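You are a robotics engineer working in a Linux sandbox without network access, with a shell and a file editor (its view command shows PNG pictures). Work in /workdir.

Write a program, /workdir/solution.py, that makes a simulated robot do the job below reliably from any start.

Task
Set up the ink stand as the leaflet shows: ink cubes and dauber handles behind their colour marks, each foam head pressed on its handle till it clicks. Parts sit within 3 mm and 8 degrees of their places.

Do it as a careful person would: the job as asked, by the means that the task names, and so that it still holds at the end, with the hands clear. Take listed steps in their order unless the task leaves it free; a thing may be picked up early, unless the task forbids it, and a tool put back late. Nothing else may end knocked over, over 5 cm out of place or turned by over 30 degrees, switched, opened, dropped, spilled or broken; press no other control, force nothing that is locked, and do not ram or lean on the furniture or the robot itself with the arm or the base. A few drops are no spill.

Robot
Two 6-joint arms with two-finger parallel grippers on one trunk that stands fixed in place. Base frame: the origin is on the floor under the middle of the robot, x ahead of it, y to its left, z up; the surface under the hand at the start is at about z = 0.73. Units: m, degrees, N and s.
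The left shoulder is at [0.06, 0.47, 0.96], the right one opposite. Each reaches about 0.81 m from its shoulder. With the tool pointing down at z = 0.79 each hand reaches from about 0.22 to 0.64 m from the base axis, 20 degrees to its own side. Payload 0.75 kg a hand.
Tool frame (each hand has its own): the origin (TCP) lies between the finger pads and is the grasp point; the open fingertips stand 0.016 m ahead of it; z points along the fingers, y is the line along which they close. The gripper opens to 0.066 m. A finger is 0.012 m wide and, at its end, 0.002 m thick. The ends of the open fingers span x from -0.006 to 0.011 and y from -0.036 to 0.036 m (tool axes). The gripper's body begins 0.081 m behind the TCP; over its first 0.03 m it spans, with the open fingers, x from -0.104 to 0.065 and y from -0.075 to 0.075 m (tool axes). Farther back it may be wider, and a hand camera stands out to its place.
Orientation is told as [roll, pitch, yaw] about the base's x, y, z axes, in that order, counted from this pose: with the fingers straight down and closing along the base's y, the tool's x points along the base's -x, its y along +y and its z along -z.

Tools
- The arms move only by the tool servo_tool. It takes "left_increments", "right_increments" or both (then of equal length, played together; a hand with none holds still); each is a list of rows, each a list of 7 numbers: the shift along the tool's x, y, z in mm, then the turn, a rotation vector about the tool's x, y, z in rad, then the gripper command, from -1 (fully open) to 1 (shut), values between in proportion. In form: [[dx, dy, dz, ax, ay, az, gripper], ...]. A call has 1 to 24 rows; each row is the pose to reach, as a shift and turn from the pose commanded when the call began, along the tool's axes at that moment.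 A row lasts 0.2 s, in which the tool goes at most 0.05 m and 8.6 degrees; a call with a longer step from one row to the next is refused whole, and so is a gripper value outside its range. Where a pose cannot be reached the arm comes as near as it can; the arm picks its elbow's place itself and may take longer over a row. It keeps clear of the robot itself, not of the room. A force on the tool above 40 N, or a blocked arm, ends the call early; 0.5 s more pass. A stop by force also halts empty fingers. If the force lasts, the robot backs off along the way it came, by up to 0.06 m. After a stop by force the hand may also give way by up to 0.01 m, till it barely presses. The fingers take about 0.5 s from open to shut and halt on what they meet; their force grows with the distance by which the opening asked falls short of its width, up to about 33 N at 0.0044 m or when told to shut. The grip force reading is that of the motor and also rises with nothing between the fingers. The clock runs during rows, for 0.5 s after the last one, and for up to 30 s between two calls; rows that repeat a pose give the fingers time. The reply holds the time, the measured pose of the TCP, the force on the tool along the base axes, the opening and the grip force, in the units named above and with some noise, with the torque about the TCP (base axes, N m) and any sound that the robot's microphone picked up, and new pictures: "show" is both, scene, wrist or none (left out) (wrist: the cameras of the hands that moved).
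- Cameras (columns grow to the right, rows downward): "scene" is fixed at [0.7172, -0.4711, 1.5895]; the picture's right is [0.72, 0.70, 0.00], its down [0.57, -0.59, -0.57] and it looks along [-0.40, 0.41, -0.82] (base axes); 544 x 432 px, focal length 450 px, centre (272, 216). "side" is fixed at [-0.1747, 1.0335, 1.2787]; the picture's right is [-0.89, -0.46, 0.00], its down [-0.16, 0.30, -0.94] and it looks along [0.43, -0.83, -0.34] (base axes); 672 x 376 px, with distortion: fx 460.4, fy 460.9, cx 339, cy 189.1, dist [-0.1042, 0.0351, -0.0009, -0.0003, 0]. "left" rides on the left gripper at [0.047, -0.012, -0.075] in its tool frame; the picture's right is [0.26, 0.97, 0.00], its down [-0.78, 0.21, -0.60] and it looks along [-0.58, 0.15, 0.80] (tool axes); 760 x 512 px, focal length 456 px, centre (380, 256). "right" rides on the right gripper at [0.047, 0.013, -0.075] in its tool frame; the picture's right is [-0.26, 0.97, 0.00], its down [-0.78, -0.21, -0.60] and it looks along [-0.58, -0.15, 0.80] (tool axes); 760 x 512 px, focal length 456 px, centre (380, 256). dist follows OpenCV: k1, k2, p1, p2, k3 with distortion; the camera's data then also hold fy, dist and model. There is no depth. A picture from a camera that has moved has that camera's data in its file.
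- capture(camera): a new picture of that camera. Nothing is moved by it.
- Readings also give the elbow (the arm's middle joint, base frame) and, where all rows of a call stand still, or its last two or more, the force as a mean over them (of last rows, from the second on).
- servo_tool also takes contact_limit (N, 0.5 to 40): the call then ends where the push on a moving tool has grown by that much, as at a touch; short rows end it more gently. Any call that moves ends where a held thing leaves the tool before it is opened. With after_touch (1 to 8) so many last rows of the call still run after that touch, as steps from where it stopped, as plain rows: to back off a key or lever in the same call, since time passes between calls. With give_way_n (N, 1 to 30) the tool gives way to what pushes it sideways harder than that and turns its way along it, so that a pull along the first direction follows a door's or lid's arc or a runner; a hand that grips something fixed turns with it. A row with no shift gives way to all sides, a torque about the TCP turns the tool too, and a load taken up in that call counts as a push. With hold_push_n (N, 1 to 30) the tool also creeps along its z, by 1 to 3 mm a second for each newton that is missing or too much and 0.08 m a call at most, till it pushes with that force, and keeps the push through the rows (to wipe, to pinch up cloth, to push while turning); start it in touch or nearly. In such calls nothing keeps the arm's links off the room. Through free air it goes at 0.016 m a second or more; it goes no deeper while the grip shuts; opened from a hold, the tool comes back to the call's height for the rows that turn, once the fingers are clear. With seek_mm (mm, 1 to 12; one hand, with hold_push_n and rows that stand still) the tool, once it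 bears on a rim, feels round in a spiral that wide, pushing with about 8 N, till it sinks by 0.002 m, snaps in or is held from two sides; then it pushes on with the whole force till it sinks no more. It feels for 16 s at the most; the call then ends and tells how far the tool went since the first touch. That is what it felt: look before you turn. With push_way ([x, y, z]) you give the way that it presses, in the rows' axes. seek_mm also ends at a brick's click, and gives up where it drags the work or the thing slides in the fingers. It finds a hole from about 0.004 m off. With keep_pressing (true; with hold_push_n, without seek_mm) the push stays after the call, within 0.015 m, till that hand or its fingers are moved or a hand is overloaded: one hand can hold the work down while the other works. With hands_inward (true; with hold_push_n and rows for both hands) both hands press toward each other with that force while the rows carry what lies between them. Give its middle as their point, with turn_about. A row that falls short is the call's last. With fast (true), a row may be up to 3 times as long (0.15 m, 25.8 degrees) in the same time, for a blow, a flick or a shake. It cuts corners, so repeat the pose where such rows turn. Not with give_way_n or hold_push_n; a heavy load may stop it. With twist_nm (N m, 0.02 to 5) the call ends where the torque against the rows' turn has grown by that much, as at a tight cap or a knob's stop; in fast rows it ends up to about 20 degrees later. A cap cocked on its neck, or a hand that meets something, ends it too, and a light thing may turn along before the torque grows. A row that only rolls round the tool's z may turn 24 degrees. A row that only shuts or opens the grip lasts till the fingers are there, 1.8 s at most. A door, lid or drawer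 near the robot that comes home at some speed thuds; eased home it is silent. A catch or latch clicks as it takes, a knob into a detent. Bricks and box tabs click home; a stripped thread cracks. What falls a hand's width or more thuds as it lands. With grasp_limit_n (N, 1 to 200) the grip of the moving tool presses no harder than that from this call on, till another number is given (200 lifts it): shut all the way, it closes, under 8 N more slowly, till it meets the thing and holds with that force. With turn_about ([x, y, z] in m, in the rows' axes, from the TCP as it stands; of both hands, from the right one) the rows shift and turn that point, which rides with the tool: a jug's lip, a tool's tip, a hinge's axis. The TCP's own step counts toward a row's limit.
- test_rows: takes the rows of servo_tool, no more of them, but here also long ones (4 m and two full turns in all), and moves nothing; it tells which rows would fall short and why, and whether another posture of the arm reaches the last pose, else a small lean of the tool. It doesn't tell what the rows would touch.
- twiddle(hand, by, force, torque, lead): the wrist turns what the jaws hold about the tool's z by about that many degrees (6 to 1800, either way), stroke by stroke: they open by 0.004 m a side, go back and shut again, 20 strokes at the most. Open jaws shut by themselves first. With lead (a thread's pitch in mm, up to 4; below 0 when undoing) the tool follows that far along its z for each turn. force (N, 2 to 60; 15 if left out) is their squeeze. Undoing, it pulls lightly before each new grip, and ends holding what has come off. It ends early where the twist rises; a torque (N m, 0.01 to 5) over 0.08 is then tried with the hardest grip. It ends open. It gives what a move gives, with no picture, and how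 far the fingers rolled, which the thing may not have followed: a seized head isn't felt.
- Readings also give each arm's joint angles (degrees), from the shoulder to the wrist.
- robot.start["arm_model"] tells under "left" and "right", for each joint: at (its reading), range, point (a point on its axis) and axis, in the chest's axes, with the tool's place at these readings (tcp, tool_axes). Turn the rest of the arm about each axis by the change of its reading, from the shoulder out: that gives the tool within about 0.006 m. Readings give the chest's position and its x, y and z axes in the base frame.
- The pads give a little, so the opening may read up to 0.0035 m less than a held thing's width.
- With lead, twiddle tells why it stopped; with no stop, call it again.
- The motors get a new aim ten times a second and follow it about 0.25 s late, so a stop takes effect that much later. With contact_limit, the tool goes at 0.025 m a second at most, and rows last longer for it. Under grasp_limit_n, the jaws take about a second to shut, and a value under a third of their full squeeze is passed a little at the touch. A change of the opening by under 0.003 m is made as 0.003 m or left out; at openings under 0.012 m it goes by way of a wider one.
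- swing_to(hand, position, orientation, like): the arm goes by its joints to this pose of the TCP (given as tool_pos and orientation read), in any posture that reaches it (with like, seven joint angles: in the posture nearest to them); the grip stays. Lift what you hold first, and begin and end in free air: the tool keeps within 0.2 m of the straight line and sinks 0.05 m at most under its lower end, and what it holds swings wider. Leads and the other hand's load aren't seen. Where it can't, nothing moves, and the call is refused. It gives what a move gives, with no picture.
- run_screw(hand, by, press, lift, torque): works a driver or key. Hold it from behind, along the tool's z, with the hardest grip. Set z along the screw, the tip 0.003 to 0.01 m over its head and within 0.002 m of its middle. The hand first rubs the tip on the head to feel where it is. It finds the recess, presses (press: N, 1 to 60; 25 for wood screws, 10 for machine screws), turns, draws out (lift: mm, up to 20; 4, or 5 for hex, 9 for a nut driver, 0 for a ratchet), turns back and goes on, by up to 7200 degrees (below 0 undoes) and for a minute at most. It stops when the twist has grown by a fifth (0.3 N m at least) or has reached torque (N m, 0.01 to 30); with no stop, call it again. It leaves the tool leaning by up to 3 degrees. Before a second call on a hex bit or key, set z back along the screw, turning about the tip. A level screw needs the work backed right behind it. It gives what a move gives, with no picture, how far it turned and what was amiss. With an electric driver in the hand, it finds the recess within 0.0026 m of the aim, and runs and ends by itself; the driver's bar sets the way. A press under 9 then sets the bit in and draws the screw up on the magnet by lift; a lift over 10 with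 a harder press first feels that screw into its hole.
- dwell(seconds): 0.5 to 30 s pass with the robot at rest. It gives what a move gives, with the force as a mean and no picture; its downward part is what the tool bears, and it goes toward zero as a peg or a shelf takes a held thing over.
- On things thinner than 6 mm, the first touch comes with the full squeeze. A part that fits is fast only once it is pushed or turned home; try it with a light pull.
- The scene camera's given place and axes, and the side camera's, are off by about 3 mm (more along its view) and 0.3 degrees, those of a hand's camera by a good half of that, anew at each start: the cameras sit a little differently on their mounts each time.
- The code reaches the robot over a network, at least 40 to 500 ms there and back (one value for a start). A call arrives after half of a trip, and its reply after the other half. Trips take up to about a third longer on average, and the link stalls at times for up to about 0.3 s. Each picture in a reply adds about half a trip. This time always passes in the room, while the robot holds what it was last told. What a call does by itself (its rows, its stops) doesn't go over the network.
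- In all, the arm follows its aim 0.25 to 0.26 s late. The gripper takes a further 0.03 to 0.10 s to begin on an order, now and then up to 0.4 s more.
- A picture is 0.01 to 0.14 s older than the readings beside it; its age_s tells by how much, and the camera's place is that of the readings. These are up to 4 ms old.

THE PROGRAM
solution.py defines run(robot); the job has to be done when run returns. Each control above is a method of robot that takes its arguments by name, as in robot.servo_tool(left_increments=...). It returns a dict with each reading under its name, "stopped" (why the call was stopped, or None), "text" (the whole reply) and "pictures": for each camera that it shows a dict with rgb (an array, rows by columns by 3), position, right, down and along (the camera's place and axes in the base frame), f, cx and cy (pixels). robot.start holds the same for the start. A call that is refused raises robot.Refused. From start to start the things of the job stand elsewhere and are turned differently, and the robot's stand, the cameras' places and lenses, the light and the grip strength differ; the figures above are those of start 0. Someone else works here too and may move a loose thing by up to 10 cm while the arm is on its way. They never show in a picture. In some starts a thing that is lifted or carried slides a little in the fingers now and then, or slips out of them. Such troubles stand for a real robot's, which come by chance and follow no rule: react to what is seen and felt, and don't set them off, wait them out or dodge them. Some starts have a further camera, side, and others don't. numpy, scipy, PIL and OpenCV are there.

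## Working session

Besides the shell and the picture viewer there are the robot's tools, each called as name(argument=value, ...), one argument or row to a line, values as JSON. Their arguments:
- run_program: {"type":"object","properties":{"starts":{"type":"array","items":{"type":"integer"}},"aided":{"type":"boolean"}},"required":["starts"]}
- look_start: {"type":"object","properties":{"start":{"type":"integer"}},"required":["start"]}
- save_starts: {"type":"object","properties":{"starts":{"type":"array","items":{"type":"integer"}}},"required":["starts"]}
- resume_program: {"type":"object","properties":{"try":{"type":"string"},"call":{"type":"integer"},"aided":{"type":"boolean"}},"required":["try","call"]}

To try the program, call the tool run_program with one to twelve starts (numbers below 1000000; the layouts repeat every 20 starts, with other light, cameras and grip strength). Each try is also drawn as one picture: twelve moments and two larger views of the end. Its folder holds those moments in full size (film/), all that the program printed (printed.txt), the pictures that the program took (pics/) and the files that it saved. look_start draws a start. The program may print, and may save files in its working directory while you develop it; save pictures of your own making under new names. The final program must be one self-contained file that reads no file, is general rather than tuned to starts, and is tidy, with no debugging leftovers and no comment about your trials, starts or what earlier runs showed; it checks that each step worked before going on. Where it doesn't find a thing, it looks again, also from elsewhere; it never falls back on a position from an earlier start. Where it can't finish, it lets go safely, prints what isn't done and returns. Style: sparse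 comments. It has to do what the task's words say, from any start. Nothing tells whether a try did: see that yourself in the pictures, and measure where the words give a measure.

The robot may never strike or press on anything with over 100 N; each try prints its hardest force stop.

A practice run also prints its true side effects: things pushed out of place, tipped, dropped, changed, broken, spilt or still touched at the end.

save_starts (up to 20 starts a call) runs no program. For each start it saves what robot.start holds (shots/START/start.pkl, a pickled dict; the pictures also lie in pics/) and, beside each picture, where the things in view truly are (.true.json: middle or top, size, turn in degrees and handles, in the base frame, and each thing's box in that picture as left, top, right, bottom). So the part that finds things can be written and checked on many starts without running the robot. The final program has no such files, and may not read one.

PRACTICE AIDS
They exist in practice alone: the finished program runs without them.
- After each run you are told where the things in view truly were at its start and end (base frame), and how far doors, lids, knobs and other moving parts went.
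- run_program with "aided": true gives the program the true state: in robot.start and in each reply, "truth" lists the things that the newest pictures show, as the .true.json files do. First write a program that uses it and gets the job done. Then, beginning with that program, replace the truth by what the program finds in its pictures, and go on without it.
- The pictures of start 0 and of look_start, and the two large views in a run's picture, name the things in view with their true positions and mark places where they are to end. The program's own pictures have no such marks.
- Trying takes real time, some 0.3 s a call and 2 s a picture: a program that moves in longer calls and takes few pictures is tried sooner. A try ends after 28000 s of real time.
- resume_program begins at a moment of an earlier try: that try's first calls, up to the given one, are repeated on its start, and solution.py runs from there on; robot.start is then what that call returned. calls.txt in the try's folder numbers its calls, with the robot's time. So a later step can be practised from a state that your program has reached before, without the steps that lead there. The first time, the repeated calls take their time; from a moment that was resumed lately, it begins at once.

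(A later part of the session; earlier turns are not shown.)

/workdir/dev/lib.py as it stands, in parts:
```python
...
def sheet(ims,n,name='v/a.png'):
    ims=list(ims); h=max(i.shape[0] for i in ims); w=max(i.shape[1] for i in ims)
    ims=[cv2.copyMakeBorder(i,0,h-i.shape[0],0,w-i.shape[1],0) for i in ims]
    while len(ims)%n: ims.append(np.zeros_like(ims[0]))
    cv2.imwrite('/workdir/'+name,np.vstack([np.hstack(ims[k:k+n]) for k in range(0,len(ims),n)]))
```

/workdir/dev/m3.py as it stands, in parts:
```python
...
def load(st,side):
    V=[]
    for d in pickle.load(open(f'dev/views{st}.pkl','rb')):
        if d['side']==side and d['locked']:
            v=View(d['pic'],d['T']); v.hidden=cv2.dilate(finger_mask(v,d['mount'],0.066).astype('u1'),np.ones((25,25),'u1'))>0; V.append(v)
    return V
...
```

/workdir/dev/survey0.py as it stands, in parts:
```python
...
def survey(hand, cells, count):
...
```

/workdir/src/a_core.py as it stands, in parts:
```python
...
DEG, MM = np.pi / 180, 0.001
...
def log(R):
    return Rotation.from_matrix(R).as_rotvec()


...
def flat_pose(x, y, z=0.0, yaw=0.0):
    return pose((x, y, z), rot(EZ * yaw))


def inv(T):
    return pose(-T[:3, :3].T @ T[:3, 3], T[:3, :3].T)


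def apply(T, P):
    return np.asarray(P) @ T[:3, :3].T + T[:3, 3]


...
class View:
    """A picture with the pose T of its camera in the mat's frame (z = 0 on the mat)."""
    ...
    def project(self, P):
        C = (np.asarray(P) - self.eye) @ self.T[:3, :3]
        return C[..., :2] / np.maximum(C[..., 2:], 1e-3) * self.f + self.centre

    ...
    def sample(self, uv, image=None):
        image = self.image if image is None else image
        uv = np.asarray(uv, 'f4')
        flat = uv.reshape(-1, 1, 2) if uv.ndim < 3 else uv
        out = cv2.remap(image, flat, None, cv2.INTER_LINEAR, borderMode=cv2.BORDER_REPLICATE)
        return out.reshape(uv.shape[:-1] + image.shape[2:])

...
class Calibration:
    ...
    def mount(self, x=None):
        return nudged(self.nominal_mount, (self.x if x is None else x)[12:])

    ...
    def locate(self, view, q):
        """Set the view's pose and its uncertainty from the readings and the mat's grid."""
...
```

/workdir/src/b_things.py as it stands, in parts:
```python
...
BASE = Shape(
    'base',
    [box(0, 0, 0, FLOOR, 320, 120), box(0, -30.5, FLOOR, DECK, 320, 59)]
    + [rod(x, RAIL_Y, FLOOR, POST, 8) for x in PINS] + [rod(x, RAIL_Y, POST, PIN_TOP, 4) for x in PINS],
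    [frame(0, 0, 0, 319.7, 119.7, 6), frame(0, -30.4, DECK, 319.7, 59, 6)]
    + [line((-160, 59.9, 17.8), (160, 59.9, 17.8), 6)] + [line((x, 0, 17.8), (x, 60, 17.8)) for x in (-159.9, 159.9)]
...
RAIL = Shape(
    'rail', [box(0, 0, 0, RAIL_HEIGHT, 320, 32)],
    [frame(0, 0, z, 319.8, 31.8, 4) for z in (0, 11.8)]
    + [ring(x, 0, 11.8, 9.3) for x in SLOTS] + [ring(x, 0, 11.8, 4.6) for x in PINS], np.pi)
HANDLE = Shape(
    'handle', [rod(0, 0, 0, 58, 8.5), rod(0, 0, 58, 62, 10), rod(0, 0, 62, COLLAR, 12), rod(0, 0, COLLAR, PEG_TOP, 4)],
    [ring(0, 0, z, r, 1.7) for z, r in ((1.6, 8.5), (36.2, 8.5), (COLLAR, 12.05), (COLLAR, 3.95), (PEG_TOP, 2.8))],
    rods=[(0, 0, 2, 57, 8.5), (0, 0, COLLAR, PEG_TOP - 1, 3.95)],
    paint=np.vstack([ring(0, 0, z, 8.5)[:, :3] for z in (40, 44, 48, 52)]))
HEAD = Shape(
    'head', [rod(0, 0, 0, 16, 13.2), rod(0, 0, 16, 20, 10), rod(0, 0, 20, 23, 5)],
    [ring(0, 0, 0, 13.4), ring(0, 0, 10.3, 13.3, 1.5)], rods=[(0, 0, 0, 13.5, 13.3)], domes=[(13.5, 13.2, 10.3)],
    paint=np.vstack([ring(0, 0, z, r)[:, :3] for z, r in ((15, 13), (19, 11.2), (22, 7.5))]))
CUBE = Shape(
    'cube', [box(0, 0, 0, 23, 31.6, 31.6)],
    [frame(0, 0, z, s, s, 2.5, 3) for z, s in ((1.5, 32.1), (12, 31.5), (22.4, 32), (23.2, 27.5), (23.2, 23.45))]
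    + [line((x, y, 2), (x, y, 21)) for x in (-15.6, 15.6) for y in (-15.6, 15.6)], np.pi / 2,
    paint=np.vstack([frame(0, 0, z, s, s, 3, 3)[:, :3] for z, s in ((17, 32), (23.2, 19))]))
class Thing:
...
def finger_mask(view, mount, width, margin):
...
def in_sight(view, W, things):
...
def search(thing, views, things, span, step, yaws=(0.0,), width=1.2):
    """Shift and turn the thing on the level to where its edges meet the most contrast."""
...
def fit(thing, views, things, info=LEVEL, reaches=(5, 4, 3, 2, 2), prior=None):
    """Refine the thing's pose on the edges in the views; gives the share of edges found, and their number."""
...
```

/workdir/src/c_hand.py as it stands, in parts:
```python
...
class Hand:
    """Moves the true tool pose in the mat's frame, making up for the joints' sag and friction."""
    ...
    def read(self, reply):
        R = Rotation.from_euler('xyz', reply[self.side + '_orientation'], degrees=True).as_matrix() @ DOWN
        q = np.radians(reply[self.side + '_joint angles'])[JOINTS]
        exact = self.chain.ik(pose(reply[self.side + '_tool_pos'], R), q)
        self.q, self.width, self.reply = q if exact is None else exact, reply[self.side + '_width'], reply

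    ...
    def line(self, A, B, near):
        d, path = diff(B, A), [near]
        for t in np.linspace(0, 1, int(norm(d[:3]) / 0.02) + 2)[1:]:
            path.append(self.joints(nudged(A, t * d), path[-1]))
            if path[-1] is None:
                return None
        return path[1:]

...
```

run_program(
  starts=[0,1,3,4,9,14,17,18],
)

```text
start 0: the program ran to its end; ended at 58 s after 27 calls; force stops 0; side effects: none; picture: runs/007_start0/film.png
truly, at the start (base frame, m): ink stand base middle [0.48, -0.02, 0.765], turned -90.0 degrees; dauber rail middle [0.324, -0.023, 0.745], turned -114.0 degrees; ink cube middle [0.329, 0.256, 0.75], turned -83.0 degrees; dauber handle middle [0.432, 0.188, 0.775], turned -90.0 degrees; ink cube middle [0.524, 0.319, 0.75], turned -83.0 degrees; dauber handle middle [0.53, 0.256, 0.775], turned -90.0 degrees; ink cube middle [0.339, 0.321, 0.75], turned -95.0 degrees; dauber handle middle [0.343, 0.189, 0.775], turned -90.0 degrees; ink cube middle [0.429, -0.298, 0.75], turned -82.0 degrees; dauber handle middle [0.521, -0.362, 0.775], turned -90.0 degrees; ink cube middle [0.531, -0.295, 0.75], turned -103.0 degrees; dauber handle middle [0.336, -0.292, 0.775], turned -90.0 degrees; ink cube middle [0.338, -0.359, 0.75], turned -95.0 degrees; dauber handle middle [0.429, -0.359, 0.775], turned -90.0 degrees; foam head middle [0.531, 0.187, 0.751], turned -90.0 degrees; foam head middle [0.424, 0.255, 0.751], turned -90.0 degrees
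truly, at the end (base frame, m): ink stand base middle [0.48, -0.02, 0.765], turned -90.0 degrees; dauber rail middle [0.324, -0.023, 0.745], turned -114.0 degrees; ink cube middle [0.329, 0.256, 0.75], turned -83.0 degrees; dauber handle middle [0.432, 0.188, 0.775], turned -90.0 degrees; ink cube middle [0.524, 0.319, 0.75], turned -83.0 degrees; dauber handle middle [0.53, 0.256, 0.775], turned -90.0 degrees; ink cube middle [0.339, 0.321, 0.75], turned -95.0 degrees; dauber handle middle [0.343, 0.189, 0.775], turned -90.0 degrees; ink cube middle [0.429, -0.298, 0.75], turned -82.0 degrees; dauber handle middle [0.521, -0.362, 0.775], turned -90.0 degrees; ink cube middle [0.531, -0.295, 0.75], turned -103.0 degrees; dauber handle middle [0.336, -0.292, 0.775], turned -90.0 degrees; ink cube middle [0.338, -0.359, 0.75], turned -95.0 degrees; dauber handle middle [0.429, -0.359, 0.775], turned -90.0 degrees; foam head middle [0.531, 0.187, 0.751], turned -90.0 degrees; foam head middle [0.424, 0.255, 0.751], turned -90.0 degrees
left hand [0.34 0.06 0.21] [50. 40. 52. 14. 98. 45.] True 2 0.72 [ 0.01 -0.02 -0.09  0.17 -1.05  0.04]
left hand [0.4  0.24 0.21] [30. 23. 81.  9. 90. 23.] True 3 0.52 [-0.22 -0.56  0.89  0.27 -1.26 -0.18]
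left hand [0.34 0.06 0.21] [ 53.  46.  42.   6. 108.  13.] True 4 0.4 [ 0.35  0.23 -0.29 -0.29 -0.4   0.38]
left hand [0.52 0.24 0.21] [ 31.  46.  41. -11. 103. -47.] True 5 0.31 [-0.36  0.81 -1.21  0.44  0.06 -0.16]
left hand [0.28 0.24 0.21] [ 39.   6. 106.  12.  81.  31.] True 6 0.25 [-0.05 -1.02  0.91  0.18 -0.5  -0.21]
left hand [0.28 0.06 0.21] [ 63.  37.  58.  -2. 101. -13.] True 7 0.19 [ 0.32  0.07 -0.11 -0.53  0.21  0.37]
right hand [ 0.34 -0.18  0.21] [38. 22. 83. 15. 91. 34.] True 2 0.72 [ 0.    0.35 -0.52  0.01 -0.61  0.36]
right hand [ 0.4  -0.3   0.21] [21. 20. 85. 10. 92. 18.] True 3 0.54 [-0.03 -0.21  0.25 -0.13 -0.32 -0.1 ]
right hand [ 0.34 -0.06  0.21] [ 48.  42.  49.  18. 103.  46.] True 4 0.39 [ 0.26 -0.06  0.35 -0.23 -0.49  0.08]
right hand [ 0.4  -0.3   0.21] [17. 17. 91. 18. 85. 47.] True 5 0.3 [-0.18  0.24 -0.2   0.56 -0.25 -0.07]
right hand [ 0.46 -0.18  0.21] [ 37.  45.  44.  -6. 106. -37.] True 6 0.22 [-0.01  0.61 -1.07 -0.26  0.54  0.19]
right hand [ 0.28 -0.06  0.21] [53. 32. 66. 19. 94. 49.] True 7 0.17 [ 0.28 -0.3   0.6  -0.58 -0.66  0.24]

start 1: the program ran to its end; ended at 58 s after 27 calls; force stops 0; side effects: none; picture: runs/007_start1/film.png
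truly, at the start (base frame, m): ink stand base middle [0.58, -0.12, 0.765], turned -90.0 degrees; dauber rail middle [0.445, -0.12, 0.745], turned -90.0 degrees; ink cube middle [0.429, 0.156, 0.75], turned -83.0 degrees; dauber handle middle [0.532, 0.088, 0.775], turned -90.0 degrees; ink cube middle [0.624, 0.219, 0.75], turned -83.0 degrees; dauber handle middle [0.63, 0.156, 0.775], turned -90.0 degrees; ink cube middle [0.439, 0.221, 0.75], turned -95.0 degrees; dauber handle middle [0.443, 0.089, 0.775], turned -90.0 degrees; ink cube middle [0.529, -0.398, 0.75], turned -82.0 degrees; dauber handle middle [0.621, -0.462, 0.775], turned -90.0 degrees; ink cube middle [0.631, -0.395, 0.75], turned -103.0 degrees; dauber handle middle [0.436, -0.392, 0.775], turned -90.0 degrees; ink cube middle [0.424, -0.459, 0.75], turned -19.0 degrees; dauber handle middle [0.529, -0.459, 0.775], turned -90.0 degrees; foam head middle [0.631, 0.087, 0.751], turned -90.0 degrees; foam head middle [0.524, 0.155, 0.751], turned -90.0 degrees
truly, at the end (base frame, m): ink stand base middle [0.58, -0.12, 0.765], turned -90.0 degrees; dauber rail middle [0.445, -0.12, 0.745], turned -90.0 degrees; ink cube middle [0.429, 0.156, 0.75], turned -83.0 degrees; dauber handle middle [0.532, 0.088, 0.775], turned -90.0 degrees; ink cube middle [0.624, 0.219, 0.75], turned -83.0 degrees; dauber handle middle [0.63, 0.156, 0.775], turned -90.0 degrees; ink cube middle [0.439, 0.221, 0.75], turned -95.0 degrees; dauber handle middle [0.443, 0.089, 0.775], turned -90.0 degrees; ink cube middle [0.529, -0.398, 0.75], turned -82.0 degrees; dauber handle middle [0.621, -0.462, 0.775], turned -90.0 degrees; ink cube middle [0.631, -0.395, 0.75], turned -103.0 degrees; dauber handle middle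 [0.436, -0.392, 0.775], turned -90.0 degrees; ink cube middle [0.424, -0.459, 0.75], turned -19.0 degrees; dauber handle middle [0.529, -0.459, 0.775], turned -90.0 degrees; foam head middle [0.631, 0.087, 0.751], turned -90.0 degrees; foam head middle [0.524, 0.155, 0.751], turned -90.0 degrees
left hand [0.34 0.06 0.21] [ 52.  42.  49.  15. 102.  46.] True 2 0.72 [ 0.02 -0.13  0.12 -0.15 -0.89  0.13]
left hand [0.4  0.24 0.21] [32. 24. 80. 10. 93. 24.] True 3 0.53 [-0.27 -0.44  0.74  0.43 -1.24 -0.28]
left hand [0.4  0.12 0.21] [ 50.  43.  46.  -6. 107. -28.] True 4 0.4 [ 0.14  0.06 -0.19  0.12 -0.37  0.35]
left hand [0.28 0.   0.21] [ 60.  49.  36.  18. 105.  56.] False 4 0.32 [ 0.23  0.29 -0.39 -0.38 -0.74 -0.01]
left hand [0.4  0.18 0.21] [35. 25. 78. 19. 85. 60.] True 5 0.25 [-0.1  -0.41  0.74  0.42 -0.64 -0.1 ]
left hand [0.46 0.18 0.21] [ 42.  43.  47.  -8. 105. -37.] True 6 0.2 [-0.09  0.39 -0.7   0.31  0.5   0.12]
right hand [ 0.34 -0.18  0.21] [40. 20. 86. 15. 90. 35.] True 2 0.73 [ 0.15  0.18  0.08 -0.34 -0.84  0.22]
right hand [ 0.4  -0.3   0.21] [22. 17. 90. 10. 91. 18.] True 3 0.54 [ 0.08 -0.07 -0.17 -0.28 -0.43  0.21]
right hand [ 0.34 -0.06  0.21] [ 50.  38.  55.  17. 100.  47.] True 4 0.39 [ 0.02  0.16  0.18 -0.12 -0.41 -0.15]
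right hand [ 0.4  -0.3   0.21] [18. 14. 96. 18. 84. 47.] True 5 0.3 [-0.41 -0.53  0.43  0.55 -0.41 -0.34]
right hand [ 0.52 -0.24  0.21] [ 30.  44.  45.  -9. 105. -45.] True 6 0.22 [ 0.13  0.65 -0.85 -0.31  0.38  0.06]
right hand [ 0.28 -0.06  0.21] [55. 30. 70. 18. 93. 51.] False 6 0.16 [ 0.15  0.35 -0.12 -0.38 -0.04  0.03]

start 3: the program ran to its end; ended at 64 s after 27 calls; force stops 0; side effects: none; picture: runs/007_start3/film.png
truly, at the start (base frame, m): ink stand base middle [0.404, -0.037, 0.765], turned 96.0 degrees; dauber rail middle [0.292, -0.033, 0.745], turned -89.0 degrees; ink cube middle [0.272, 0.242, 0.75], turned -83.0 degrees; dauber handle middle [0.377, 0.176, 0.775], turned -89.0 degrees; ink cube middle [0.467, 0.308, 0.75], turned -83.0 degrees; dauber handle middle [0.473, 0.245, 0.775], turned -89.0 degrees; ink cube middle [0.282, 0.308, 0.75], turned -95.0 degrees; dauber handle middle [0.287, 0.175, 0.775], turned -89.0 degrees; ink cube middle [0.379, -0.31, 0.75], turned -81.0 degrees; dauber handle middle [0.472, -0.373, 0.775], turned -89.0 degrees; ink cube middle [0.481, -0.306, 0.75], turned -102.0 degrees; dauber handle middle [0.285, -0.306, 0.775], turned -89.0 degrees; ink cube middle [0.288, -0.372, 0.75], turned -95.0 degrees; dauber handle middle [0.379, -0.372, 0.775], turned -89.0 degrees; foam head middle [0.475, 0.175, 0.751], turned -89.0 degrees; foam head middle [0.367, 0.243, 0.751], turned -89.0 degrees
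truly, at the end (base frame, m): ink stand base middle [0.404, -0.037, 0.765], turned 96.0 degrees; dauber rail middle [0.292, -0.033, 0.745], turned -89.0 degrees; ink cube middle [0.272, 0.242, 0.75], turned -83.0 degrees; dauber handle middle [0.377, 0.176, 0.775], turned -89.0 degrees; ink cube middle [0.467, 0.308, 0.75], turned -83.0 degrees; dauber handle middle [0.473, 0.245, 0.775], turned -89.0 degrees; ink cube middle [0.282, 0.308, 0.75], turned -95.0 degrees; dauber handle middle [0.287, 0.175, 0.775], turned -89.0 degrees; ink cube middle [0.379, -0.31, 0.75], turned -81.0 degrees; dauber handle middle [0.472, -0.373, 0.775], turned -89.0 degrees; ink cube middle [0.481, -0.306, 0.75], turned -102.0 degrees; dauber handle middle [0.285, -0.306, 0.775], turned -89.0 degrees; ink cube middle [0.288, -0.372, 0.75], turned -95.0 degrees; dauber handle middle [0.379, -0.372, 0.775], turned -89.0 degrees; foam head middle [0.475, 0.175, 0.751], turned -89.0 degrees; foam head middle [0.367, 0.243, 0.751], turned -89.0 degrees
left hand [0.34 0.06 0.21] [ 50.  41.  49.  18. 103.  48.] True 2 0.72 [ 0.13 -0.28  0.45 -0.08 -1.35  0.07]
left hand [0.4  0.24 0.21] [30. 24. 79. 13. 95. 26.] True 3 0.53 [-0.23  0.1  -0.4   0.   -0.49 -0.01]
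left hand [0.4  0.12 0.21] [ 48.  43.  46.  -3. 109. -27.] True 4 0.41 [-0.01  0.64 -0.97 -0.14 -0.01  0.12]
left hand [0.34 0.18 0.21] [40. 22. 83. 16. 92. 35.] True 5 0.33 [-0.17 -0.5   0.6   0.32 -0.6  -0.19]
left hand [0.28 0.   0.21] [ 58.  48.  37.  20. 107.  57.] True 6 0.26 [ 0.3   0.18 -0.3  -0.26  0.06  0.35]
left hand [0.52 0.24 0.21] [ 31.  48.  38.  -8. 109. -46.] True 7 0.2 [-0.22 -0.69  1.69  0.4  -0.68  0.07]
right hand [ 0.34 -0.18  0.21] [45. 20. 86.  6. 90. 35.] True 2 0.72 [-0.04 -0.14  0.1  -0.02 -0.82  0.14]
right hand [ 0.4  -0.3   0.21] [27. 17. 91.  1. 91. 18.] True 3 0.53 [ 0.18 -0.39  0.36  0.27 -0.76  0.01]
right hand [ 0.34 -0.06  0.21] [ 54.  39.  54.   9. 101.  47.] True 4 0.38 [ 0.05  0.18 -0.15 -0.04 -0.02  0.11]
right hand [ 0.4  -0.3   0.21] [23. 13. 97.  9. 84. 46.] True 5 0.29 [-0.3   0.3  -0.45  0.17 -0.19 -0.37]
right hand [ 0.52 -0.24  0.21] [ 35.  44.  46. -17. 106. -45.] True 6 0.21 [-0.05  0.31 -0.03 -0.24  0.04 -0.15]
right hand [ 0.28 -0.06  0.21] [60. 31. 68. 10. 94. 51.] True 7 0.16 [ 0.14 -0.18  0.68 -0.49 -0.61  0.35]

start 4: the program ran to its end; ended at 56 s after 27 calls; force stops 0; side effects: none; picture: runs/007_start4/film.png
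truly, at the start (base frame, m): ink stand base middle [0.524, -0.127, 0.765], turned -89.0 degrees; dauber rail middle [0.389, -0.129, 0.745], turned -89.0 degrees; ink cube middle [0.375, 0.139, 0.75], turned -23.0 degrees; dauber handle middle [0.473, 0.08, 0.775], turned -89.0 degrees; ink cube middle [0.563, 0.213, 0.75], turned -83.0 degrees; dauber handle middle [0.569, 0.15, 0.775], turned -89.0 degrees; ink cube middle [0.378, 0.212, 0.75], turned -95.0 degrees; dauber handle middle [0.383, 0.08, 0.775], turned -89.0 degrees; ink cube middle [0.476, -0.405, 0.75], turned -81.0 degrees; dauber handle middle [0.57, -0.468, 0.775], turned -89.0 degrees; ink cube middle [0.579, -0.401, 0.75], turned -102.0 degrees; dauber handle middle [0.383, -0.401, 0.775], turned -89.0 degrees; ink cube middle [0.386, -0.468, 0.75], turned -94.0 degrees; dauber handle middle [0.477, -0.467, 0.775], turned -89.0 degrees; foam head middle [0.587, 0.09, 0.751], turned -61.0 degrees; foam head middle [0.464, 0.148, 0.751], turned -89.0 degrees
truly, at the end (base frame, m): ink stand base middle [0.524, -0.127, 0.765], turned -89.0 degrees; dauber rail middle [0.389, -0.129, 0.745], turned -89.0 degrees; ink cube middle [0.375, 0.139, 0.75], turned -23.0 degrees; dauber handle middle [0.473, 0.08, 0.775], turned -89.0 degrees; ink cube middle [0.563, 0.213, 0.75], turned -83.0 degrees; dauber handle middle [0.569, 0.15, 0.775], turned -89.0 degrees; ink cube middle [0.378, 0.212, 0.75], turned -95.0 degrees; dauber handle middle [0.383, 0.08, 0.775], turned -89.0 degrees; ink cube middle [0.476, -0.405, 0.75], turned -81.0 degrees; dauber handle middle [0.57, -0.468, 0.775], turned -89.0 degrees; ink cube middle [0.579, -0.401, 0.75], turned -102.0 degrees; dauber handle middle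 [0.383, -0.401, 0.775], turned -89.0 degrees; ink cube middle [0.386, -0.468, 0.75], turned -94.0 degrees; dauber handle middle [0.477, -0.467, 0.775], turned -89.0 degrees; foam head middle [0.587, 0.09, 0.751], turned -61.0 degrees; foam head middle [0.464, 0.148, 0.751], turned -89.0 degrees
left hand [0.34 0.06 0.21] [50. 38. 55. 12. 97. 47.] True 2 0.71 [-0.04 -0.48  0.5   0.08 -1.34  0.06]
left hand [0.4  0.24 0.21] [29. 22. 82.  6. 90. 25.] True 3 0.52 [-0.43 -0.    0.22  0.15 -1.05 -0.14]
left hand [0.34 0.06 0.21] [ 53.  44.  46.   3. 106.  16.] True 4 0.4 [ 0.46  0.23 -0.53 -0.02 -0.43  0.21]
left hand [0.52 0.24 0.21] [ 30.  45.  43. -14. 103. -45.] True 5 0.31 [-0.28  0.4  -0.64  0.31 -0.19 -0.03]
left hand [0.28 0.24 0.21] [ 39.   5. 107.   9.  81.  33.] False 5 0.25 [ 0.21 -0.82  0.76 -0.13 -0.72  0.11]
left hand [0.28 0.06 0.21] [ 63.  36.  60.  -5. 100. -11.] True 6 0.19 [ 0.28 -0.03  0.27 -0.23 -0.04  0.06]
right hand [ 0.34 -0.18  0.21] [41. 21. 83. 12. 90. 35.] True 2 0.73 [ 0.37  0.21  0.37 -0.42 -1.38  0.28]
right hand [ 0.4  -0.3   0.21] [24. 19. 88.  7. 91. 19.] True 3 0.54 [-0.22 -0.34 -0.16 -0.24 -0.33  0.28]
right hand [ 0.34 -0.06  0.21] [ 51.  40.  51.  15. 101.  47.] True 4 0.39 [ 0.51  0.66 -0.88 -0.55 -0.09  0.42]
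right hand [ 0.4  -0.3   0.21] [20. 15. 94. 15. 84. 47.] True 5 0.3 [-0.19 -0.8   0.8   0.52 -0.74 -0.35]
right hand [ 0.52 -0.24  0.21] [ 32.  47.  39. -11. 107. -45.] True 6 0.22 [ 0.02  0.66 -1.11  0.11  0.69 -0.31]
right hand [ 0.28 -0.06  0.21] [56. 32. 67. 16. 94. 51.] True 7 0.16 [ 0.15  0.22  0.24 -0.16 -0.32  0.27]

start 9: the program ran to its end; ended at 57 s after 27 calls; force stops 0; side effects: none; picture: runs/007_start9/film.png
truly, at the start (base frame, m): ink stand base middle [0.424, -0.076, 0.765], turned -90.0 degrees; dauber rail middle [0.289, -0.076, 0.745], turned -90.0 degrees; ink cube middle [0.274, 0.2, 0.75], turned -83.0 degrees; dauber handle middle [0.377, 0.132, 0.775], turned -90.0 degrees; ink cube middle [0.469, 0.263, 0.75], turned -83.0 degrees; dauber handle middle [0.485, 0.188, 0.775], turned 50.0 degrees; ink cube middle [0.284, 0.265, 0.75], turned -96.0 degrees; dauber handle middle [0.287, 0.132, 0.775], turned -90.0 degrees; ink cube middle [0.373, -0.354, 0.75], turned -82.0 degrees; dauber handle middle [0.465, -0.418, 0.775], turned -90.0 degrees; ink cube middle [0.476, -0.352, 0.75], turned -103.0 degrees; dauber handle middle [0.28, -0.348, 0.775], turned -90.0 degrees; ink cube middle [0.282, -0.415, 0.75], turned -95.0 degrees; dauber handle middle [0.373, -0.415, 0.775], turned -90.0 degrees; foam head middle [0.476, 0.13, 0.751], turned -90.0 degrees; foam head middle [0.369, 0.199, 0.751], turned -90.0 degrees
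truly, at the end (base frame, m): ink stand base middle [0.424, -0.076, 0.765], turned -90.0 degrees; dauber rail middle [0.289, -0.076, 0.745], turned -90.0 degrees; ink cube middle [0.274, 0.2, 0.75], turned -83.0 degrees; dauber handle middle [0.377, 0.132, 0.775], turned -90.0 degrees; ink cube middle [0.469, 0.263, 0.75], turned -83.0 degrees; dauber handle middle [0.485, 0.188, 0.775], turned 50.0 degrees; ink cube middle [0.284, 0.265, 0.75], turned -96.0 degrees; dauber handle middle [0.287, 0.132, 0.775], turned -90.0 degrees; ink cube middle [0.373, -0.354, 0.75], turned -82.0 degrees; dauber handle middle [0.465, -0.418, 0.775], turned -90.0 degrees; ink cube middle [0.476, -0.352, 0.75], turned -103.0 degrees; dauber handle middle [0.28, -0.348, 0.775], turned -90.0 degrees; ink cube middle [0.282, -0.415, 0.75], turned -95.0 degrees; dauber handle middle [0.373, -0.415, 0.775], turned -90.0 degrees; foam head middle [0.476, 0.13, 0.751], turned -90.0 degrees; foam head middle [0.369, 0.199, 0.751], turned -90.0 degrees
left hand [0.34 0.06 0.21] [ 53.  42.  49.  14. 100.  47.] True 2 0.72 [-0.18 -0.07  0.15  0.14 -1.25 -0.03]
left hand [0.4  0.24 0.21] [33. 24. 80.  9. 90. 25.] True 3 0.53 [-0.47 -0.46  0.63  0.36 -1.07 -0.36]
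left hand [0.28 0.   0.21] [ 61.  48.  38.  16. 102.  57.] True 4 0.4 [ 0.39  0.62 -1.01 -0.35 -0.01  0.33]
left hand [0.46 0.18 0.21] [ 42.  42.  48. -10. 103. -36.] True 5 0.31 [-0.08  0.12 -0.06  0.11 -0.15 -0.09]
left hand [0.4  0.18 0.21] [36. 25. 79. 17. 83. 61.] True 6 0.24 [-0.02 -0.44  0.72  0.39 -0.87  0.18]
left hand [0.46 0.18 0.21] [ 38.  46.  42.  -0. 109.  -3.] True 7 0.19 [ 0.16 -0.09 -0.32  0.19  0.02  0.17]
right hand [ 0.34 -0.18  0.21] [44. 19. 87.  7. 90. 34.] True 2 0.72 [-0.02  0.05 -0.27 -0.03 -0.56  0.06]
right hand [ 0.4  -0.3   0.21] [26. 16. 92.  3. 91. 17.] True 3 0.54 [-0.2  -0.14  0.3   0.19 -0.87 -0.2 ]
right hand [ 0.34 -0.06  0.21] [ 54.  39.  56.  10. 100.  46.] True 4 0.39 [ 0.34  0.72 -0.95 -0.37 -0.04  0.36]
right hand [ 0.4  -0.3   0.21] [22. 12. 98. 11. 84. 46.] True 5 0.3 [ 0.08 -0.62  0.86  0.49 -0.87 -0.31]
right hand [ 0.52 -0.24  0.21] [ 34.  42.  49. -16. 104. -46.] True 6 0.22 [-0.12  0.61 -0.75  0.07  0.63  0.02]
right hand [ 0.28 -0.06  0.21] [59. 30. 70. 11. 93. 50.] True 7 0.16 [-0.21 -0.14  0.71 -0.37 -0.51 -0.19]

start 14: the program ran to its end; ended at 56 s after 27 calls; force stops 0; side effects: none; picture: runs/007_start14/film.png
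truly, at the start (base frame, m): ink stand base middle [0.48, -0.02, 0.765], turned -90.0 degrees; dauber rail middle [0.307, 0.002, 0.745], turned 111.0 degrees; ink cube middle [0.329, 0.256, 0.75], turned -83.0 degrees; dauber handle middle [0.432, 0.188, 0.775], turned -90.0 degrees; ink cube middle [0.524, 0.319, 0.75], turned -83.0 degrees; dauber handle middle [0.53, 0.256, 0.775], turned -90.0 degrees; ink cube middle [0.339, 0.321, 0.75], turned -95.0 degrees; dauber handle middle [0.343, 0.189, 0.775], turned -90.0 degrees; ink cube middle [0.429, -0.298, 0.75], turned -82.0 degrees; dauber handle middle [0.539, -0.372, 0.775], turned 152.0 degrees; ink cube middle [0.531, -0.295, 0.75], turned -103.0 degrees; dauber handle middle [0.336, -0.292, 0.775], turned -90.0 degrees; ink cube middle [0.338, -0.359, 0.75], turned -95.0 degrees; dauber handle middle [0.429, -0.359, 0.775], turned -90.0 degrees; foam head middle [0.531, 0.187, 0.751], turned -90.0 degrees; foam head middle [0.424, 0.255, 0.751], turned -90.0 degrees
truly, at the end (base frame, m): ink stand base middle [0.48, -0.02, 0.765], turned -90.0 degrees; dauber rail middle [0.307, 0.002, 0.745], turned 111.0 degrees; ink cube middle [0.329, 0.256, 0.75], turned -83.0 degrees; dauber handle middle [0.432, 0.188, 0.775], turned -90.0 degrees; ink cube middle [0.524, 0.319, 0.75], turned -83.0 degrees; dauber handle middle [0.53, 0.256, 0.775], turned -90.0 degrees; ink cube middle [0.339, 0.321, 0.75], turned -95.0 degrees; dauber handle middle [0.343, 0.189, 0.775], turned -90.0 degrees; ink cube middle [0.429, -0.298, 0.75], turned -82.0 degrees; dauber handle middle [0.539, -0.372, 0.775], turned 152.0 degrees; ink cube middle [0.531, -0.295, 0.75], turned -103.0 degrees; dauber handle middle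 [0.336, -0.292, 0.775], turned -90.0 degrees; ink cube middle [0.338, -0.359, 0.75], turned -95.0 degrees; dauber handle middle [0.429, -0.359, 0.775], turned -90.0 degrees; foam head middle [0.531, 0.187, 0.751], turned -90.0 degrees; foam head middle [0.424, 0.255, 0.751], turned -90.0 degrees
left hand [0.34 0.06 0.21] [53. 38. 56. 17. 99. 46.] True 2 0.72 [ 0.04 -0.12  0.19  0.04 -0.98  0.12]
left hand [0.4  0.24 0.21] [32. 21. 85. 13. 91. 24.] True 3 0.53 [-0.15 -0.03  0.08  0.23 -0.85 -0.14]
left hand [0.34 0.06 0.21] [ 56.  44.  45.   9. 109.  14.] True 4 0.4 [ 0.22  0.38 -1.1  -0.19  0.41  0.24]
left hand [0.52 0.24 0.21] [ 33.  41.  50.  -8. 103. -46.] True 5 0.31 [-0.17 -0.68  1.45  0.22 -1.15 -0.1 ]
left hand [0.28 0.24 0.21] [ 43.   4. 109.  16.  82.  33.] True 6 0.25 [ 0.16 -0.64  0.42  0.06 -0.58  0.01]
left hand [0.28 0.06 0.21] [ 66.  38.  57.   2. 104. -12.] True 7 0.19 [ 0.2   0.18  0.17 -0.38 -0.2  -0.09]
right hand [ 0.34 -0.18  0.21] [41. 22. 83.  9. 89. 34.] True 2 0.73 [ 0.26  0.25 -0.03  0.23 -1.16  0.36]
right hand [ 0.4  -0.3   0.21] [24. 19. 87.  4. 90. 17.] True 3 0.54 [ 0.1  -0.07  0.16  0.09 -0.66 -0.08]
right hand [ 0.34 -0.06  0.21] [ 51.  41.  50.  11. 100.  46.] True 4 0.39 [ 0.09 -0.16  0.11 -0.17 -0.16  0.24]
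right hand [ 0.4  -0.3   0.21] [20. 16. 93. 12. 82. 46.] True 5 0.29 [-0.2  -0.02 -0.01  0.32  0.04 -0.35]
right hand [ 0.4  -0.12  0.21] [ 42.  41.  50.   9. 102.  37.] True 6 0.22 [ 0.22  0.57 -0.97 -0.5   0.22  0.2 ]
right hand [ 0.28 -0.06  0.21] [56. 32. 66. 12. 92. 49.] True 7 0.17 [ 0.59 -0.07  0.23 -0.45 -0.45  0.79]

start 17: the program ran to its end; ended at 54 s after 27 calls; force stops 0; side effects: none; picture: runs/007_start17/film.png
truly, at the start (base frame, m): ink stand base middle [0.47, -0.038, 0.765], turned -88.0 degrees; dauber rail middle [0.311, -0.039, 0.745], turned -78.0 degrees; ink cube middle [0.311, 0.233, 0.75], turned -82.0 degrees; dauber handle middle [0.416, 0.168, 0.775], turned -88.0 degrees; ink cube middle [0.505, 0.302, 0.75], turned -82.0 degrees; dauber handle middle [0.512, 0.239, 0.775], turned -88.0 degrees; ink cube middle [0.319, 0.299, 0.75], turned -94.0 degrees; dauber handle middle [0.327, 0.166, 0.775], turned -88.0 degrees; ink cube middle [0.427, -0.317, 0.75], turned -80.0 degrees; dauber handle middle [0.521, -0.379, 0.775], turned -88.0 degrees; ink cube middle [0.529, -0.312, 0.75], turned -101.0 degrees; dauber handle middle [0.333, -0.314, 0.775], turned -88.0 degrees; ink cube middle [0.337, -0.381, 0.75], turned -94.0 degrees; dauber handle middle [0.428, -0.379, 0.775], turned -88.0 degrees; foam head middle [0.515, 0.17, 0.751], turned -88.0 degrees; foam head middle [0.406, 0.235, 0.751], turned -88.0 degrees
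truly, at the end (base frame, m): ink stand base middle [0.47, -0.038, 0.765], turned -88.0 degrees; dauber rail middle [0.311, -0.039, 0.745], turned -78.0 degrees; ink cube middle [0.311, 0.233, 0.75], turned -82.0 degrees; dauber handle middle [0.416, 0.168, 0.775], turned -88.0 degrees; ink cube middle [0.505, 0.302, 0.75], turned -82.0 degrees; dauber handle middle [0.512, 0.239, 0.775], turned -88.0 degrees; ink cube middle [0.319, 0.299, 0.75], turned -94.0 degrees; dauber handle middle [0.327, 0.166, 0.775], turned -88.0 degrees; ink cube middle [0.427, -0.317, 0.75], turned -80.0 degrees; dauber handle middle [0.521, -0.379, 0.775], turned -88.0 degrees; ink cube middle [0.529, -0.312, 0.75], turned -101.0 degrees; dauber handle middle [0.333, -0.314, 0.775], turned -88.0 degrees; ink cube middle [0.337, -0.381, 0.75], turned -94.0 degrees; dauber handle middle [0.428, -0.379, 0.775], turned -88.0 degrees; foam head middle [0.515, 0.17, 0.751], turned -88.0 degrees; foam head middle [0.406, 0.235, 0.751], turned -88.0 degrees
left hand [0.34 0.06 0.21] [ 50.  39.  53.  16. 100.  46.] True 2 0.72 [ 0.18  0.3  -0.8  -0.12 -0.63  0.29]
left hand [0.4  0.24 0.21] [30. 22. 82. 11. 92. 23.] True 3 0.53 [-0.21 -0.52  0.92  0.33 -1.06 -0.16]
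left hand [0.34 0.06 0.21] [ 53.  45.  43.   8. 110.  14.] True 4 0.4 [ 0.19 -0.19  0.6  -0.37 -0.96 -0.14]
left hand [0.52 0.24 0.21] [ 30.  44.  46.  -9. 105. -47.] True 5 0.32 [-0.15 -0.19  0.87  0.53 -0.63 -0.09]
left hand [0.28 0.3  0.21] [ 44.  -1. 115.  -5.  83. -29.] True 6 0.25 [-0.14 -0.73  0.37  0.09 -0.9   0.09]
left hand [0.28 0.06 0.21] [ 62.  37.  57.  -0. 104. -13.] True 7 0.19 [ 0.2   0.42 -0.68 -0.38  0.63  0.24]
right hand [ 0.34 -0.18  0.21] [41. 20. 86. 10. 86. 33.] True 2 0.72 [-0.29  0.56 -0.48 -0.04 -0.65 -0.34]
right hand [ 0.4  -0.3   0.21] [24. 18. 89.  6. 88. 16.] True 3 0.54 [-0.29 -0.49  0.44  0.05 -0.28 -0.25]
right hand [ 0.34 -0.06  0.21] [51. 38. 56. 13. 97. 45.] True 4 0.38 [ 0.29  0.85 -1.63 -0.24  0.67  0.45]
right hand [ 0.4  -0.3   0.21] [20. 14. 94. 14. 81. 45.] True 5 0.29 [ 0.03 -0.38  0.48  0.3  -0.57 -0.18]
right hand [ 0.52 -0.24  0.21] [ 32.  45.  43. -13. 102. -47.] True 6 0.22 [-0.05  0.63 -0.81  0.18  0.21 -0.19]
right hand [ 0.28 -0.06  0.21] [56. 29. 71. 14. 89. 49.] True 7 0.16 [ 0.17 -0.29  0.31 -0.39 -0.58  0.23]

start 18: the program ran to its end; ended at 53 s after 27 calls; force stops 0; side effects: none; picture: runs/007_start18/film.png
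truly, at the start (base frame, m): ink stand base middle [0.43, -0.02, 0.765], turned -90.0 degrees; dauber rail middle [0.262, -0.031, 0.745], turned -98.0 degrees; ink cube middle [0.279, 0.256, 0.75], turned -83.0 degrees; dauber handle middle [0.382, 0.188, 0.775], turned -90.0 degrees; ink cube middle [0.474, 0.319, 0.75], turned -83.0 degrees; dauber handle middle [0.48, 0.256, 0.775], turned -90.0 degrees; ink cube middle [0.289, 0.321, 0.75], turned -95.0 degrees; dauber handle middle [0.293, 0.189, 0.775], turned -90.0 degrees; ink cube middle [0.379, -0.298, 0.75], turned -82.0 degrees; dauber handle middle [0.471, -0.362, 0.775], turned -90.0 degrees; ink cube middle [0.481, -0.295, 0.75], turned -103.0 degrees; dauber handle middle [0.3, -0.309, 0.775], turned 143.0 degrees; ink cube middle [0.288, -0.359, 0.75], turned -95.0 degrees; dauber handle middle [0.379, -0.359, 0.775], turned -90.0 degrees; foam head middle [0.479, 0.201, 0.751], turned 122.0 degrees; foam head middle [0.355, 0.239, 0.751], turned 94.0 degrees
truly, at the end (base frame, m): ink stand base middle [0.43, -0.02, 0.765], turned -90.0 degrees; dauber rail middle [0.262, -0.031, 0.745], turned -98.0 degrees; ink cube middle [0.279, 0.256, 0.75], turned -83.0 degrees; dauber handle middle [0.382, 0.188, 0.775], turned -90.0 degrees; ink cube middle [0.474, 0.319, 0.75], turned -83.0 degrees; dauber handle middle [0.48, 0.256, 0.775], turned -90.0 degrees; ink cube middle [0.289, 0.321, 0.75], turned -95.0 degrees; dauber handle middle [0.293, 0.189, 0.775], turned -90.0 degrees; ink cube middle [0.379, -0.298, 0.75], turned -82.0 degrees; dauber handle middle [0.471, -0.362, 0.775], turned -90.0 degrees; ink cube middle [0.481, -0.295, 0.75], turned -103.0 degrees; dauber handle middle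 [0.3, -0.309, 0.775], turned 143.0 degrees; ink cube middle [0.288, -0.359, 0.75], turned -95.0 degrees; dauber handle middle [0.379, -0.359, 0.775], turned -90.0 degrees; foam head middle [0.479, 0.201, 0.751], turned 122.0 degrees; foam head middle [0.355, 0.239, 0.751], turned 94.0 degrees
left hand [0.34 0.06 0.21] [ 51.  40.  53.  13. 100.  46.] True 1 0.73 [-0.1  -0.22  0.21  0.4  -0.99  0.06]
left hand [0.4  0.18 0.21] [34. 28. 73.  9. 96. 33.] True 2 0.51 [-0.04 -0.2   0.72  0.09 -1.29 -0.05]
left hand [0.4  0.18 0.21] [31. 24. 80. 16. 87. 63.] True 3 0.4 [-0.13 -0.14  0.3   0.38 -0.74 -0.1 ]
left hand [0.28 0.   0.21] [ 58.  40.  51.  14. 101.  58.] True 4 0.3 [ 0.29  0.19 -0.64 -0.55 -0.17  0.31]
left hand [0.46 0.18 0.21] [ 34.  43.  46.  -2. 110.  -2.] True 5 0.23 [-0.3   0.09 -0.12  0.31 -0.15  0.06]
left hand [0.46 0.18 0.21] [ 38.  39.  53. -11. 103. -34.] True 6 0.19 [ 0.14  0.24  0.08 -0.05 -0.05 -0.03]
right hand [ 0.34 -0.18  0.21] [43. 20. 86. 14. 89. 35.] True 2 0.72 [-0.16 -0.1   0.08 -0.03 -0.96  0.12]
right hand [ 0.4  -0.3   0.21] [26. 17. 91. 10. 90. 18.] True 3 0.54 [-0.04 -0.03 -0.11  0.25 -0.49 -0.31]
right hand [ 0.34 -0.06  0.21] [ 52.  40.  52.  17. 101.  47.] True 4 0.39 [ 0.15  0.32  0.26 -0.25 -0.85  0.22]
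right hand [ 0.4  -0.3   0.21] [22. 13. 97. 18. 83. 47.] True 5 0.29 [-0.28 -0.12 -0.19  0.26 -0.01 -0.38]
right hand [ 0.52 -0.24  0.21] [ 33.  44.  45.  -9. 105. -45.] True 6 0.22 [ 0.13  0.48 -0.84 -0.1   0.61 -0.07]
right hand [ 0.28 -0.06  0.21] [58. 32. 67. 18. 93. 50.] True 7 0.16 [ 0.03  0.03  0.42 -0.3  -0.25  0.25]
```

```bash
cd /workdir && cat > dev/sv.py <<'EOF'
exec(open('dev/lib.py').read())
def load_survey(st,run='007'):
    start,out=pickle.load(open(f'runs/{run}_start{st}/survey.pkl','rb'))
    class R: pass
    R.start=start; H={}; V={}
    for s in ('left','right'):
        h=Hand(R,s); ds=[d for d in out if d['side']==s]; h.cal.x,h.cal.P,h.cal.count=ds[0]['cal']; H[s]=h; V[s]=[]
        for d in ds:
            v=View(d['pic'],None); v.hidden=finger_mask(v,h.cal.mount(),0.066,14); v.q=d['q']; v.side=s
            x,P,c=h.cal.x,h.cal.P,h.cal.count; h.cal.locate(v,v.q); h.cal.x,h.cal.P,h.cal.count=x,P,c; V[s].append(v)
    return H,V
def truth(st):
    out=[]
    for cam in ('scene','left','right'):
        for t in json.load(open(f'shots/{st}/pics/000_{cam}.true.json'))['things']:
            sh={'base':BASE,'rail':RAIL,'cube':CUBE,'handle':HANDLE,'head':HEAD}.get(t['name'].split()[-1])
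            if sh and not any(o.shape is sh and norm(o.T[:2,3]-t['centre'][:2])<0.005 for o in out): out.append(Thing(sh,flat_pose(*t['centre'][:2],0,t['yaw']*DEG)))
    return out
STARTS=(0,1,3,4,9,14,17,18)
EOF
cat > dev/c1.py <<'EOF'
exec(open('dev/sv.py').read())
im=np.full((900,900,3),255,'u1'); im2=im.copy()
def put(im,c,col,r=1):
    l=np.log(c+8); a,b=l[:,0]-l[:,1],(l[:,0]+l[:,1])/2-l[:,2]
    for x,y in zip(a,b): cv2.circle(im,(int(380+x*250),int(520-y*250)),r,col,-1)
for g in np.arange(-2,2.1,0.5):
    for i in (im,im2):
        cv2.line(i,(int(380+g*250),0),(int(380+g*250),900),(220,)*3); cv2.line(i,(0,int(520-g*250)),(900,int(520-g*250)),(220,)*3)
for st in STARTS:
    H,VV=load_survey(st)
    for s,V in VV.items():
        TH=[t for t in truth(st) if t.shape in (BASE,RAIL) or (t.T[1,3]>0)==(s=='left')]
        b=TH[0]; T0=b.T; search(b,V,[],0.03,0.002,np.arange(-2,2.1,1)*DEG,2); qb=fit(b,V,[]); C=b.T@inv(T0)
        for t in TH[1:]: t.T=C@t.T; search(t,V,TH,0.004,0.001)
        qs=[fit(t,V,TH)[0] for t in TH[1:]]
        def cols(W):
            return np.vstack([v.sample(v.project(W[ok]),cv2.blur(v.rgb,(3,3))).astype(float) for v in V for ok in [in_sight(v,W,TH)] if ok.any()]+[np.zeros((0,3))])
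        rng=np.random.default_rng(0)
        mat=cols(np.c_[rng.uniform(-.17,.07,200)+b.T[0,3],rng.uniform(-.35,.35,200)+b.T[1,3],np.zeros(200)]); m=np.median(mat,0); wb=m.mean()/m
        print(st,s,[int(v.locked) for v in V],'mat',m,'base q %.2f'%qb[0],np.round(qs,2))
        wood=cols(apply(b.T,np.c_[rng.uniform(-130,130,12),rng.uniform(5,55,12),np.full(12,18)]*MM)); rail=cols(apply(TH[1].T,np.c_[rng.uniform(-150,150,12),rng.choice([-13,13],12),np.full(12,12)]*MM))
        for i,w in ((im,1),(im2,wb)):
            put(i,mat[::20]*w,(128,128,128)); put(i,wood*w,(0,0,0)); put(i,rail*w,(255,0,255))
            for t in TH[2:]:
                c=cols(apply(t.T,t.shape.paint))
                if len(c):
                    k=np.median(c,0); put(i,c[::max(1,len(c)//12)]*w,tuple(int(x) for x in (k/k.max()*230)[::-1]))
sheet([im,im2],2)
EOF
python dev/c1.py
```

```text
0 left [1, 1, 1, 1, 1, 1, 1] mat [125. 121. 116.] base q 0.80 [0.86 0.84 0.85 0.74 0.84 0.77 0.84 0.74 0.79]
0 right [1, 1, 1, 1, 1, 1, 1] mat [128.5 122.  114. ] base q 0.76 [0.81 0.84 0.66 0.82 0.77 0.86 0.78]
1 left [1, 1, 1, 1, 0, 1, 1] mat [102. 107. 111.] base q 0.77 [0.84 0.88 0.84 0.82 0.8  0.82 0.82 0.66 0.68]
1 right [1, 1, 1, 1, 1, 1, 0] mat [113. 122. 132.] base q 0.75 [0.83 0.75 0.79 0.82 0.73 0.82 0.75]
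3 left [1, 1, 1, 1, 1, 1, 1] mat [100. 100. 100.] base q 0.78 [0.81 0.84 0.75 0.76 0.8  0.77 0.77 0.59 0.78]
3 right [1, 1, 1, 1, 1, 1, 1] mat [119. 123. 123.] base q 0.81 [0.89 0.87 0.67 0.85 0.83 0.87 0.73]
4 left [1, 1, 1, 1, 1, 0, 1] mat [105. 105. 108.] base q 0.72 [0.85 0.84 0.83 0.74 0.76 0.79 0.76 0.59 0.68]
4 right [1, 1, 1, 1, 1, 1, 1] mat [117. 121. 127.] base q 0.75 [0.85 0.72 0.75 0.73 0.71 0.82 0.66]
9 left [1, 1, 1, 1, 1, 1, 1] mat [131.5 145.5 143. ] base q 0.82 [0.84 0.89 0.86 0.8  0.85 0.76 0.87 0.75 0.83]
9 right [1, 1, 1, 1, 1, 1, 1] mat [ 99.  100.   93.5] base q 0.78 [0.88 0.88 0.83 0.91 0.81 0.85 0.77]
14 left [1, 1, 1, 1, 1, 1, 1] mat [111.5 116.  118. ] base q 0.77 [0.79 0.83 0.81 0.73 0.78 0.75 0.83 0.7  0.73]
14 right [1, 1, 1, 1, 1, 1, 1] mat [117. 120. 122.] base q 0.75 [0.78 0.82 0.63 0.79 0.74 0.8  0.79]
17 left [1, 1, 1, 1, 1, 1, 1] mat [135. 141. 139.] base q 0.79 [0.89 0.87 0.84 0.76 0.81 0.72 0.84 0.67 0.74]
17 right [1, 1, 1, 1, 1, 1, 1] mat [116. 122. 118.] base q 0.76 [0.88 0.81 0.72 0.86 0.8  0.89 0.77]
18 left [1, 1, 1, 1, 1, 1, 1] mat [141. 144. 142.] base q 0.82 [0.88 0.84 0.84 0.74 0.83 0.62 0.86 0.76 0.82]
18 right [1, 1, 1, 1, 1, 1, 1] mat [129. 126. 125.] base q 0.78 [0.82 0.89 0.69 0.86 0.81 0.87 0.75]
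```

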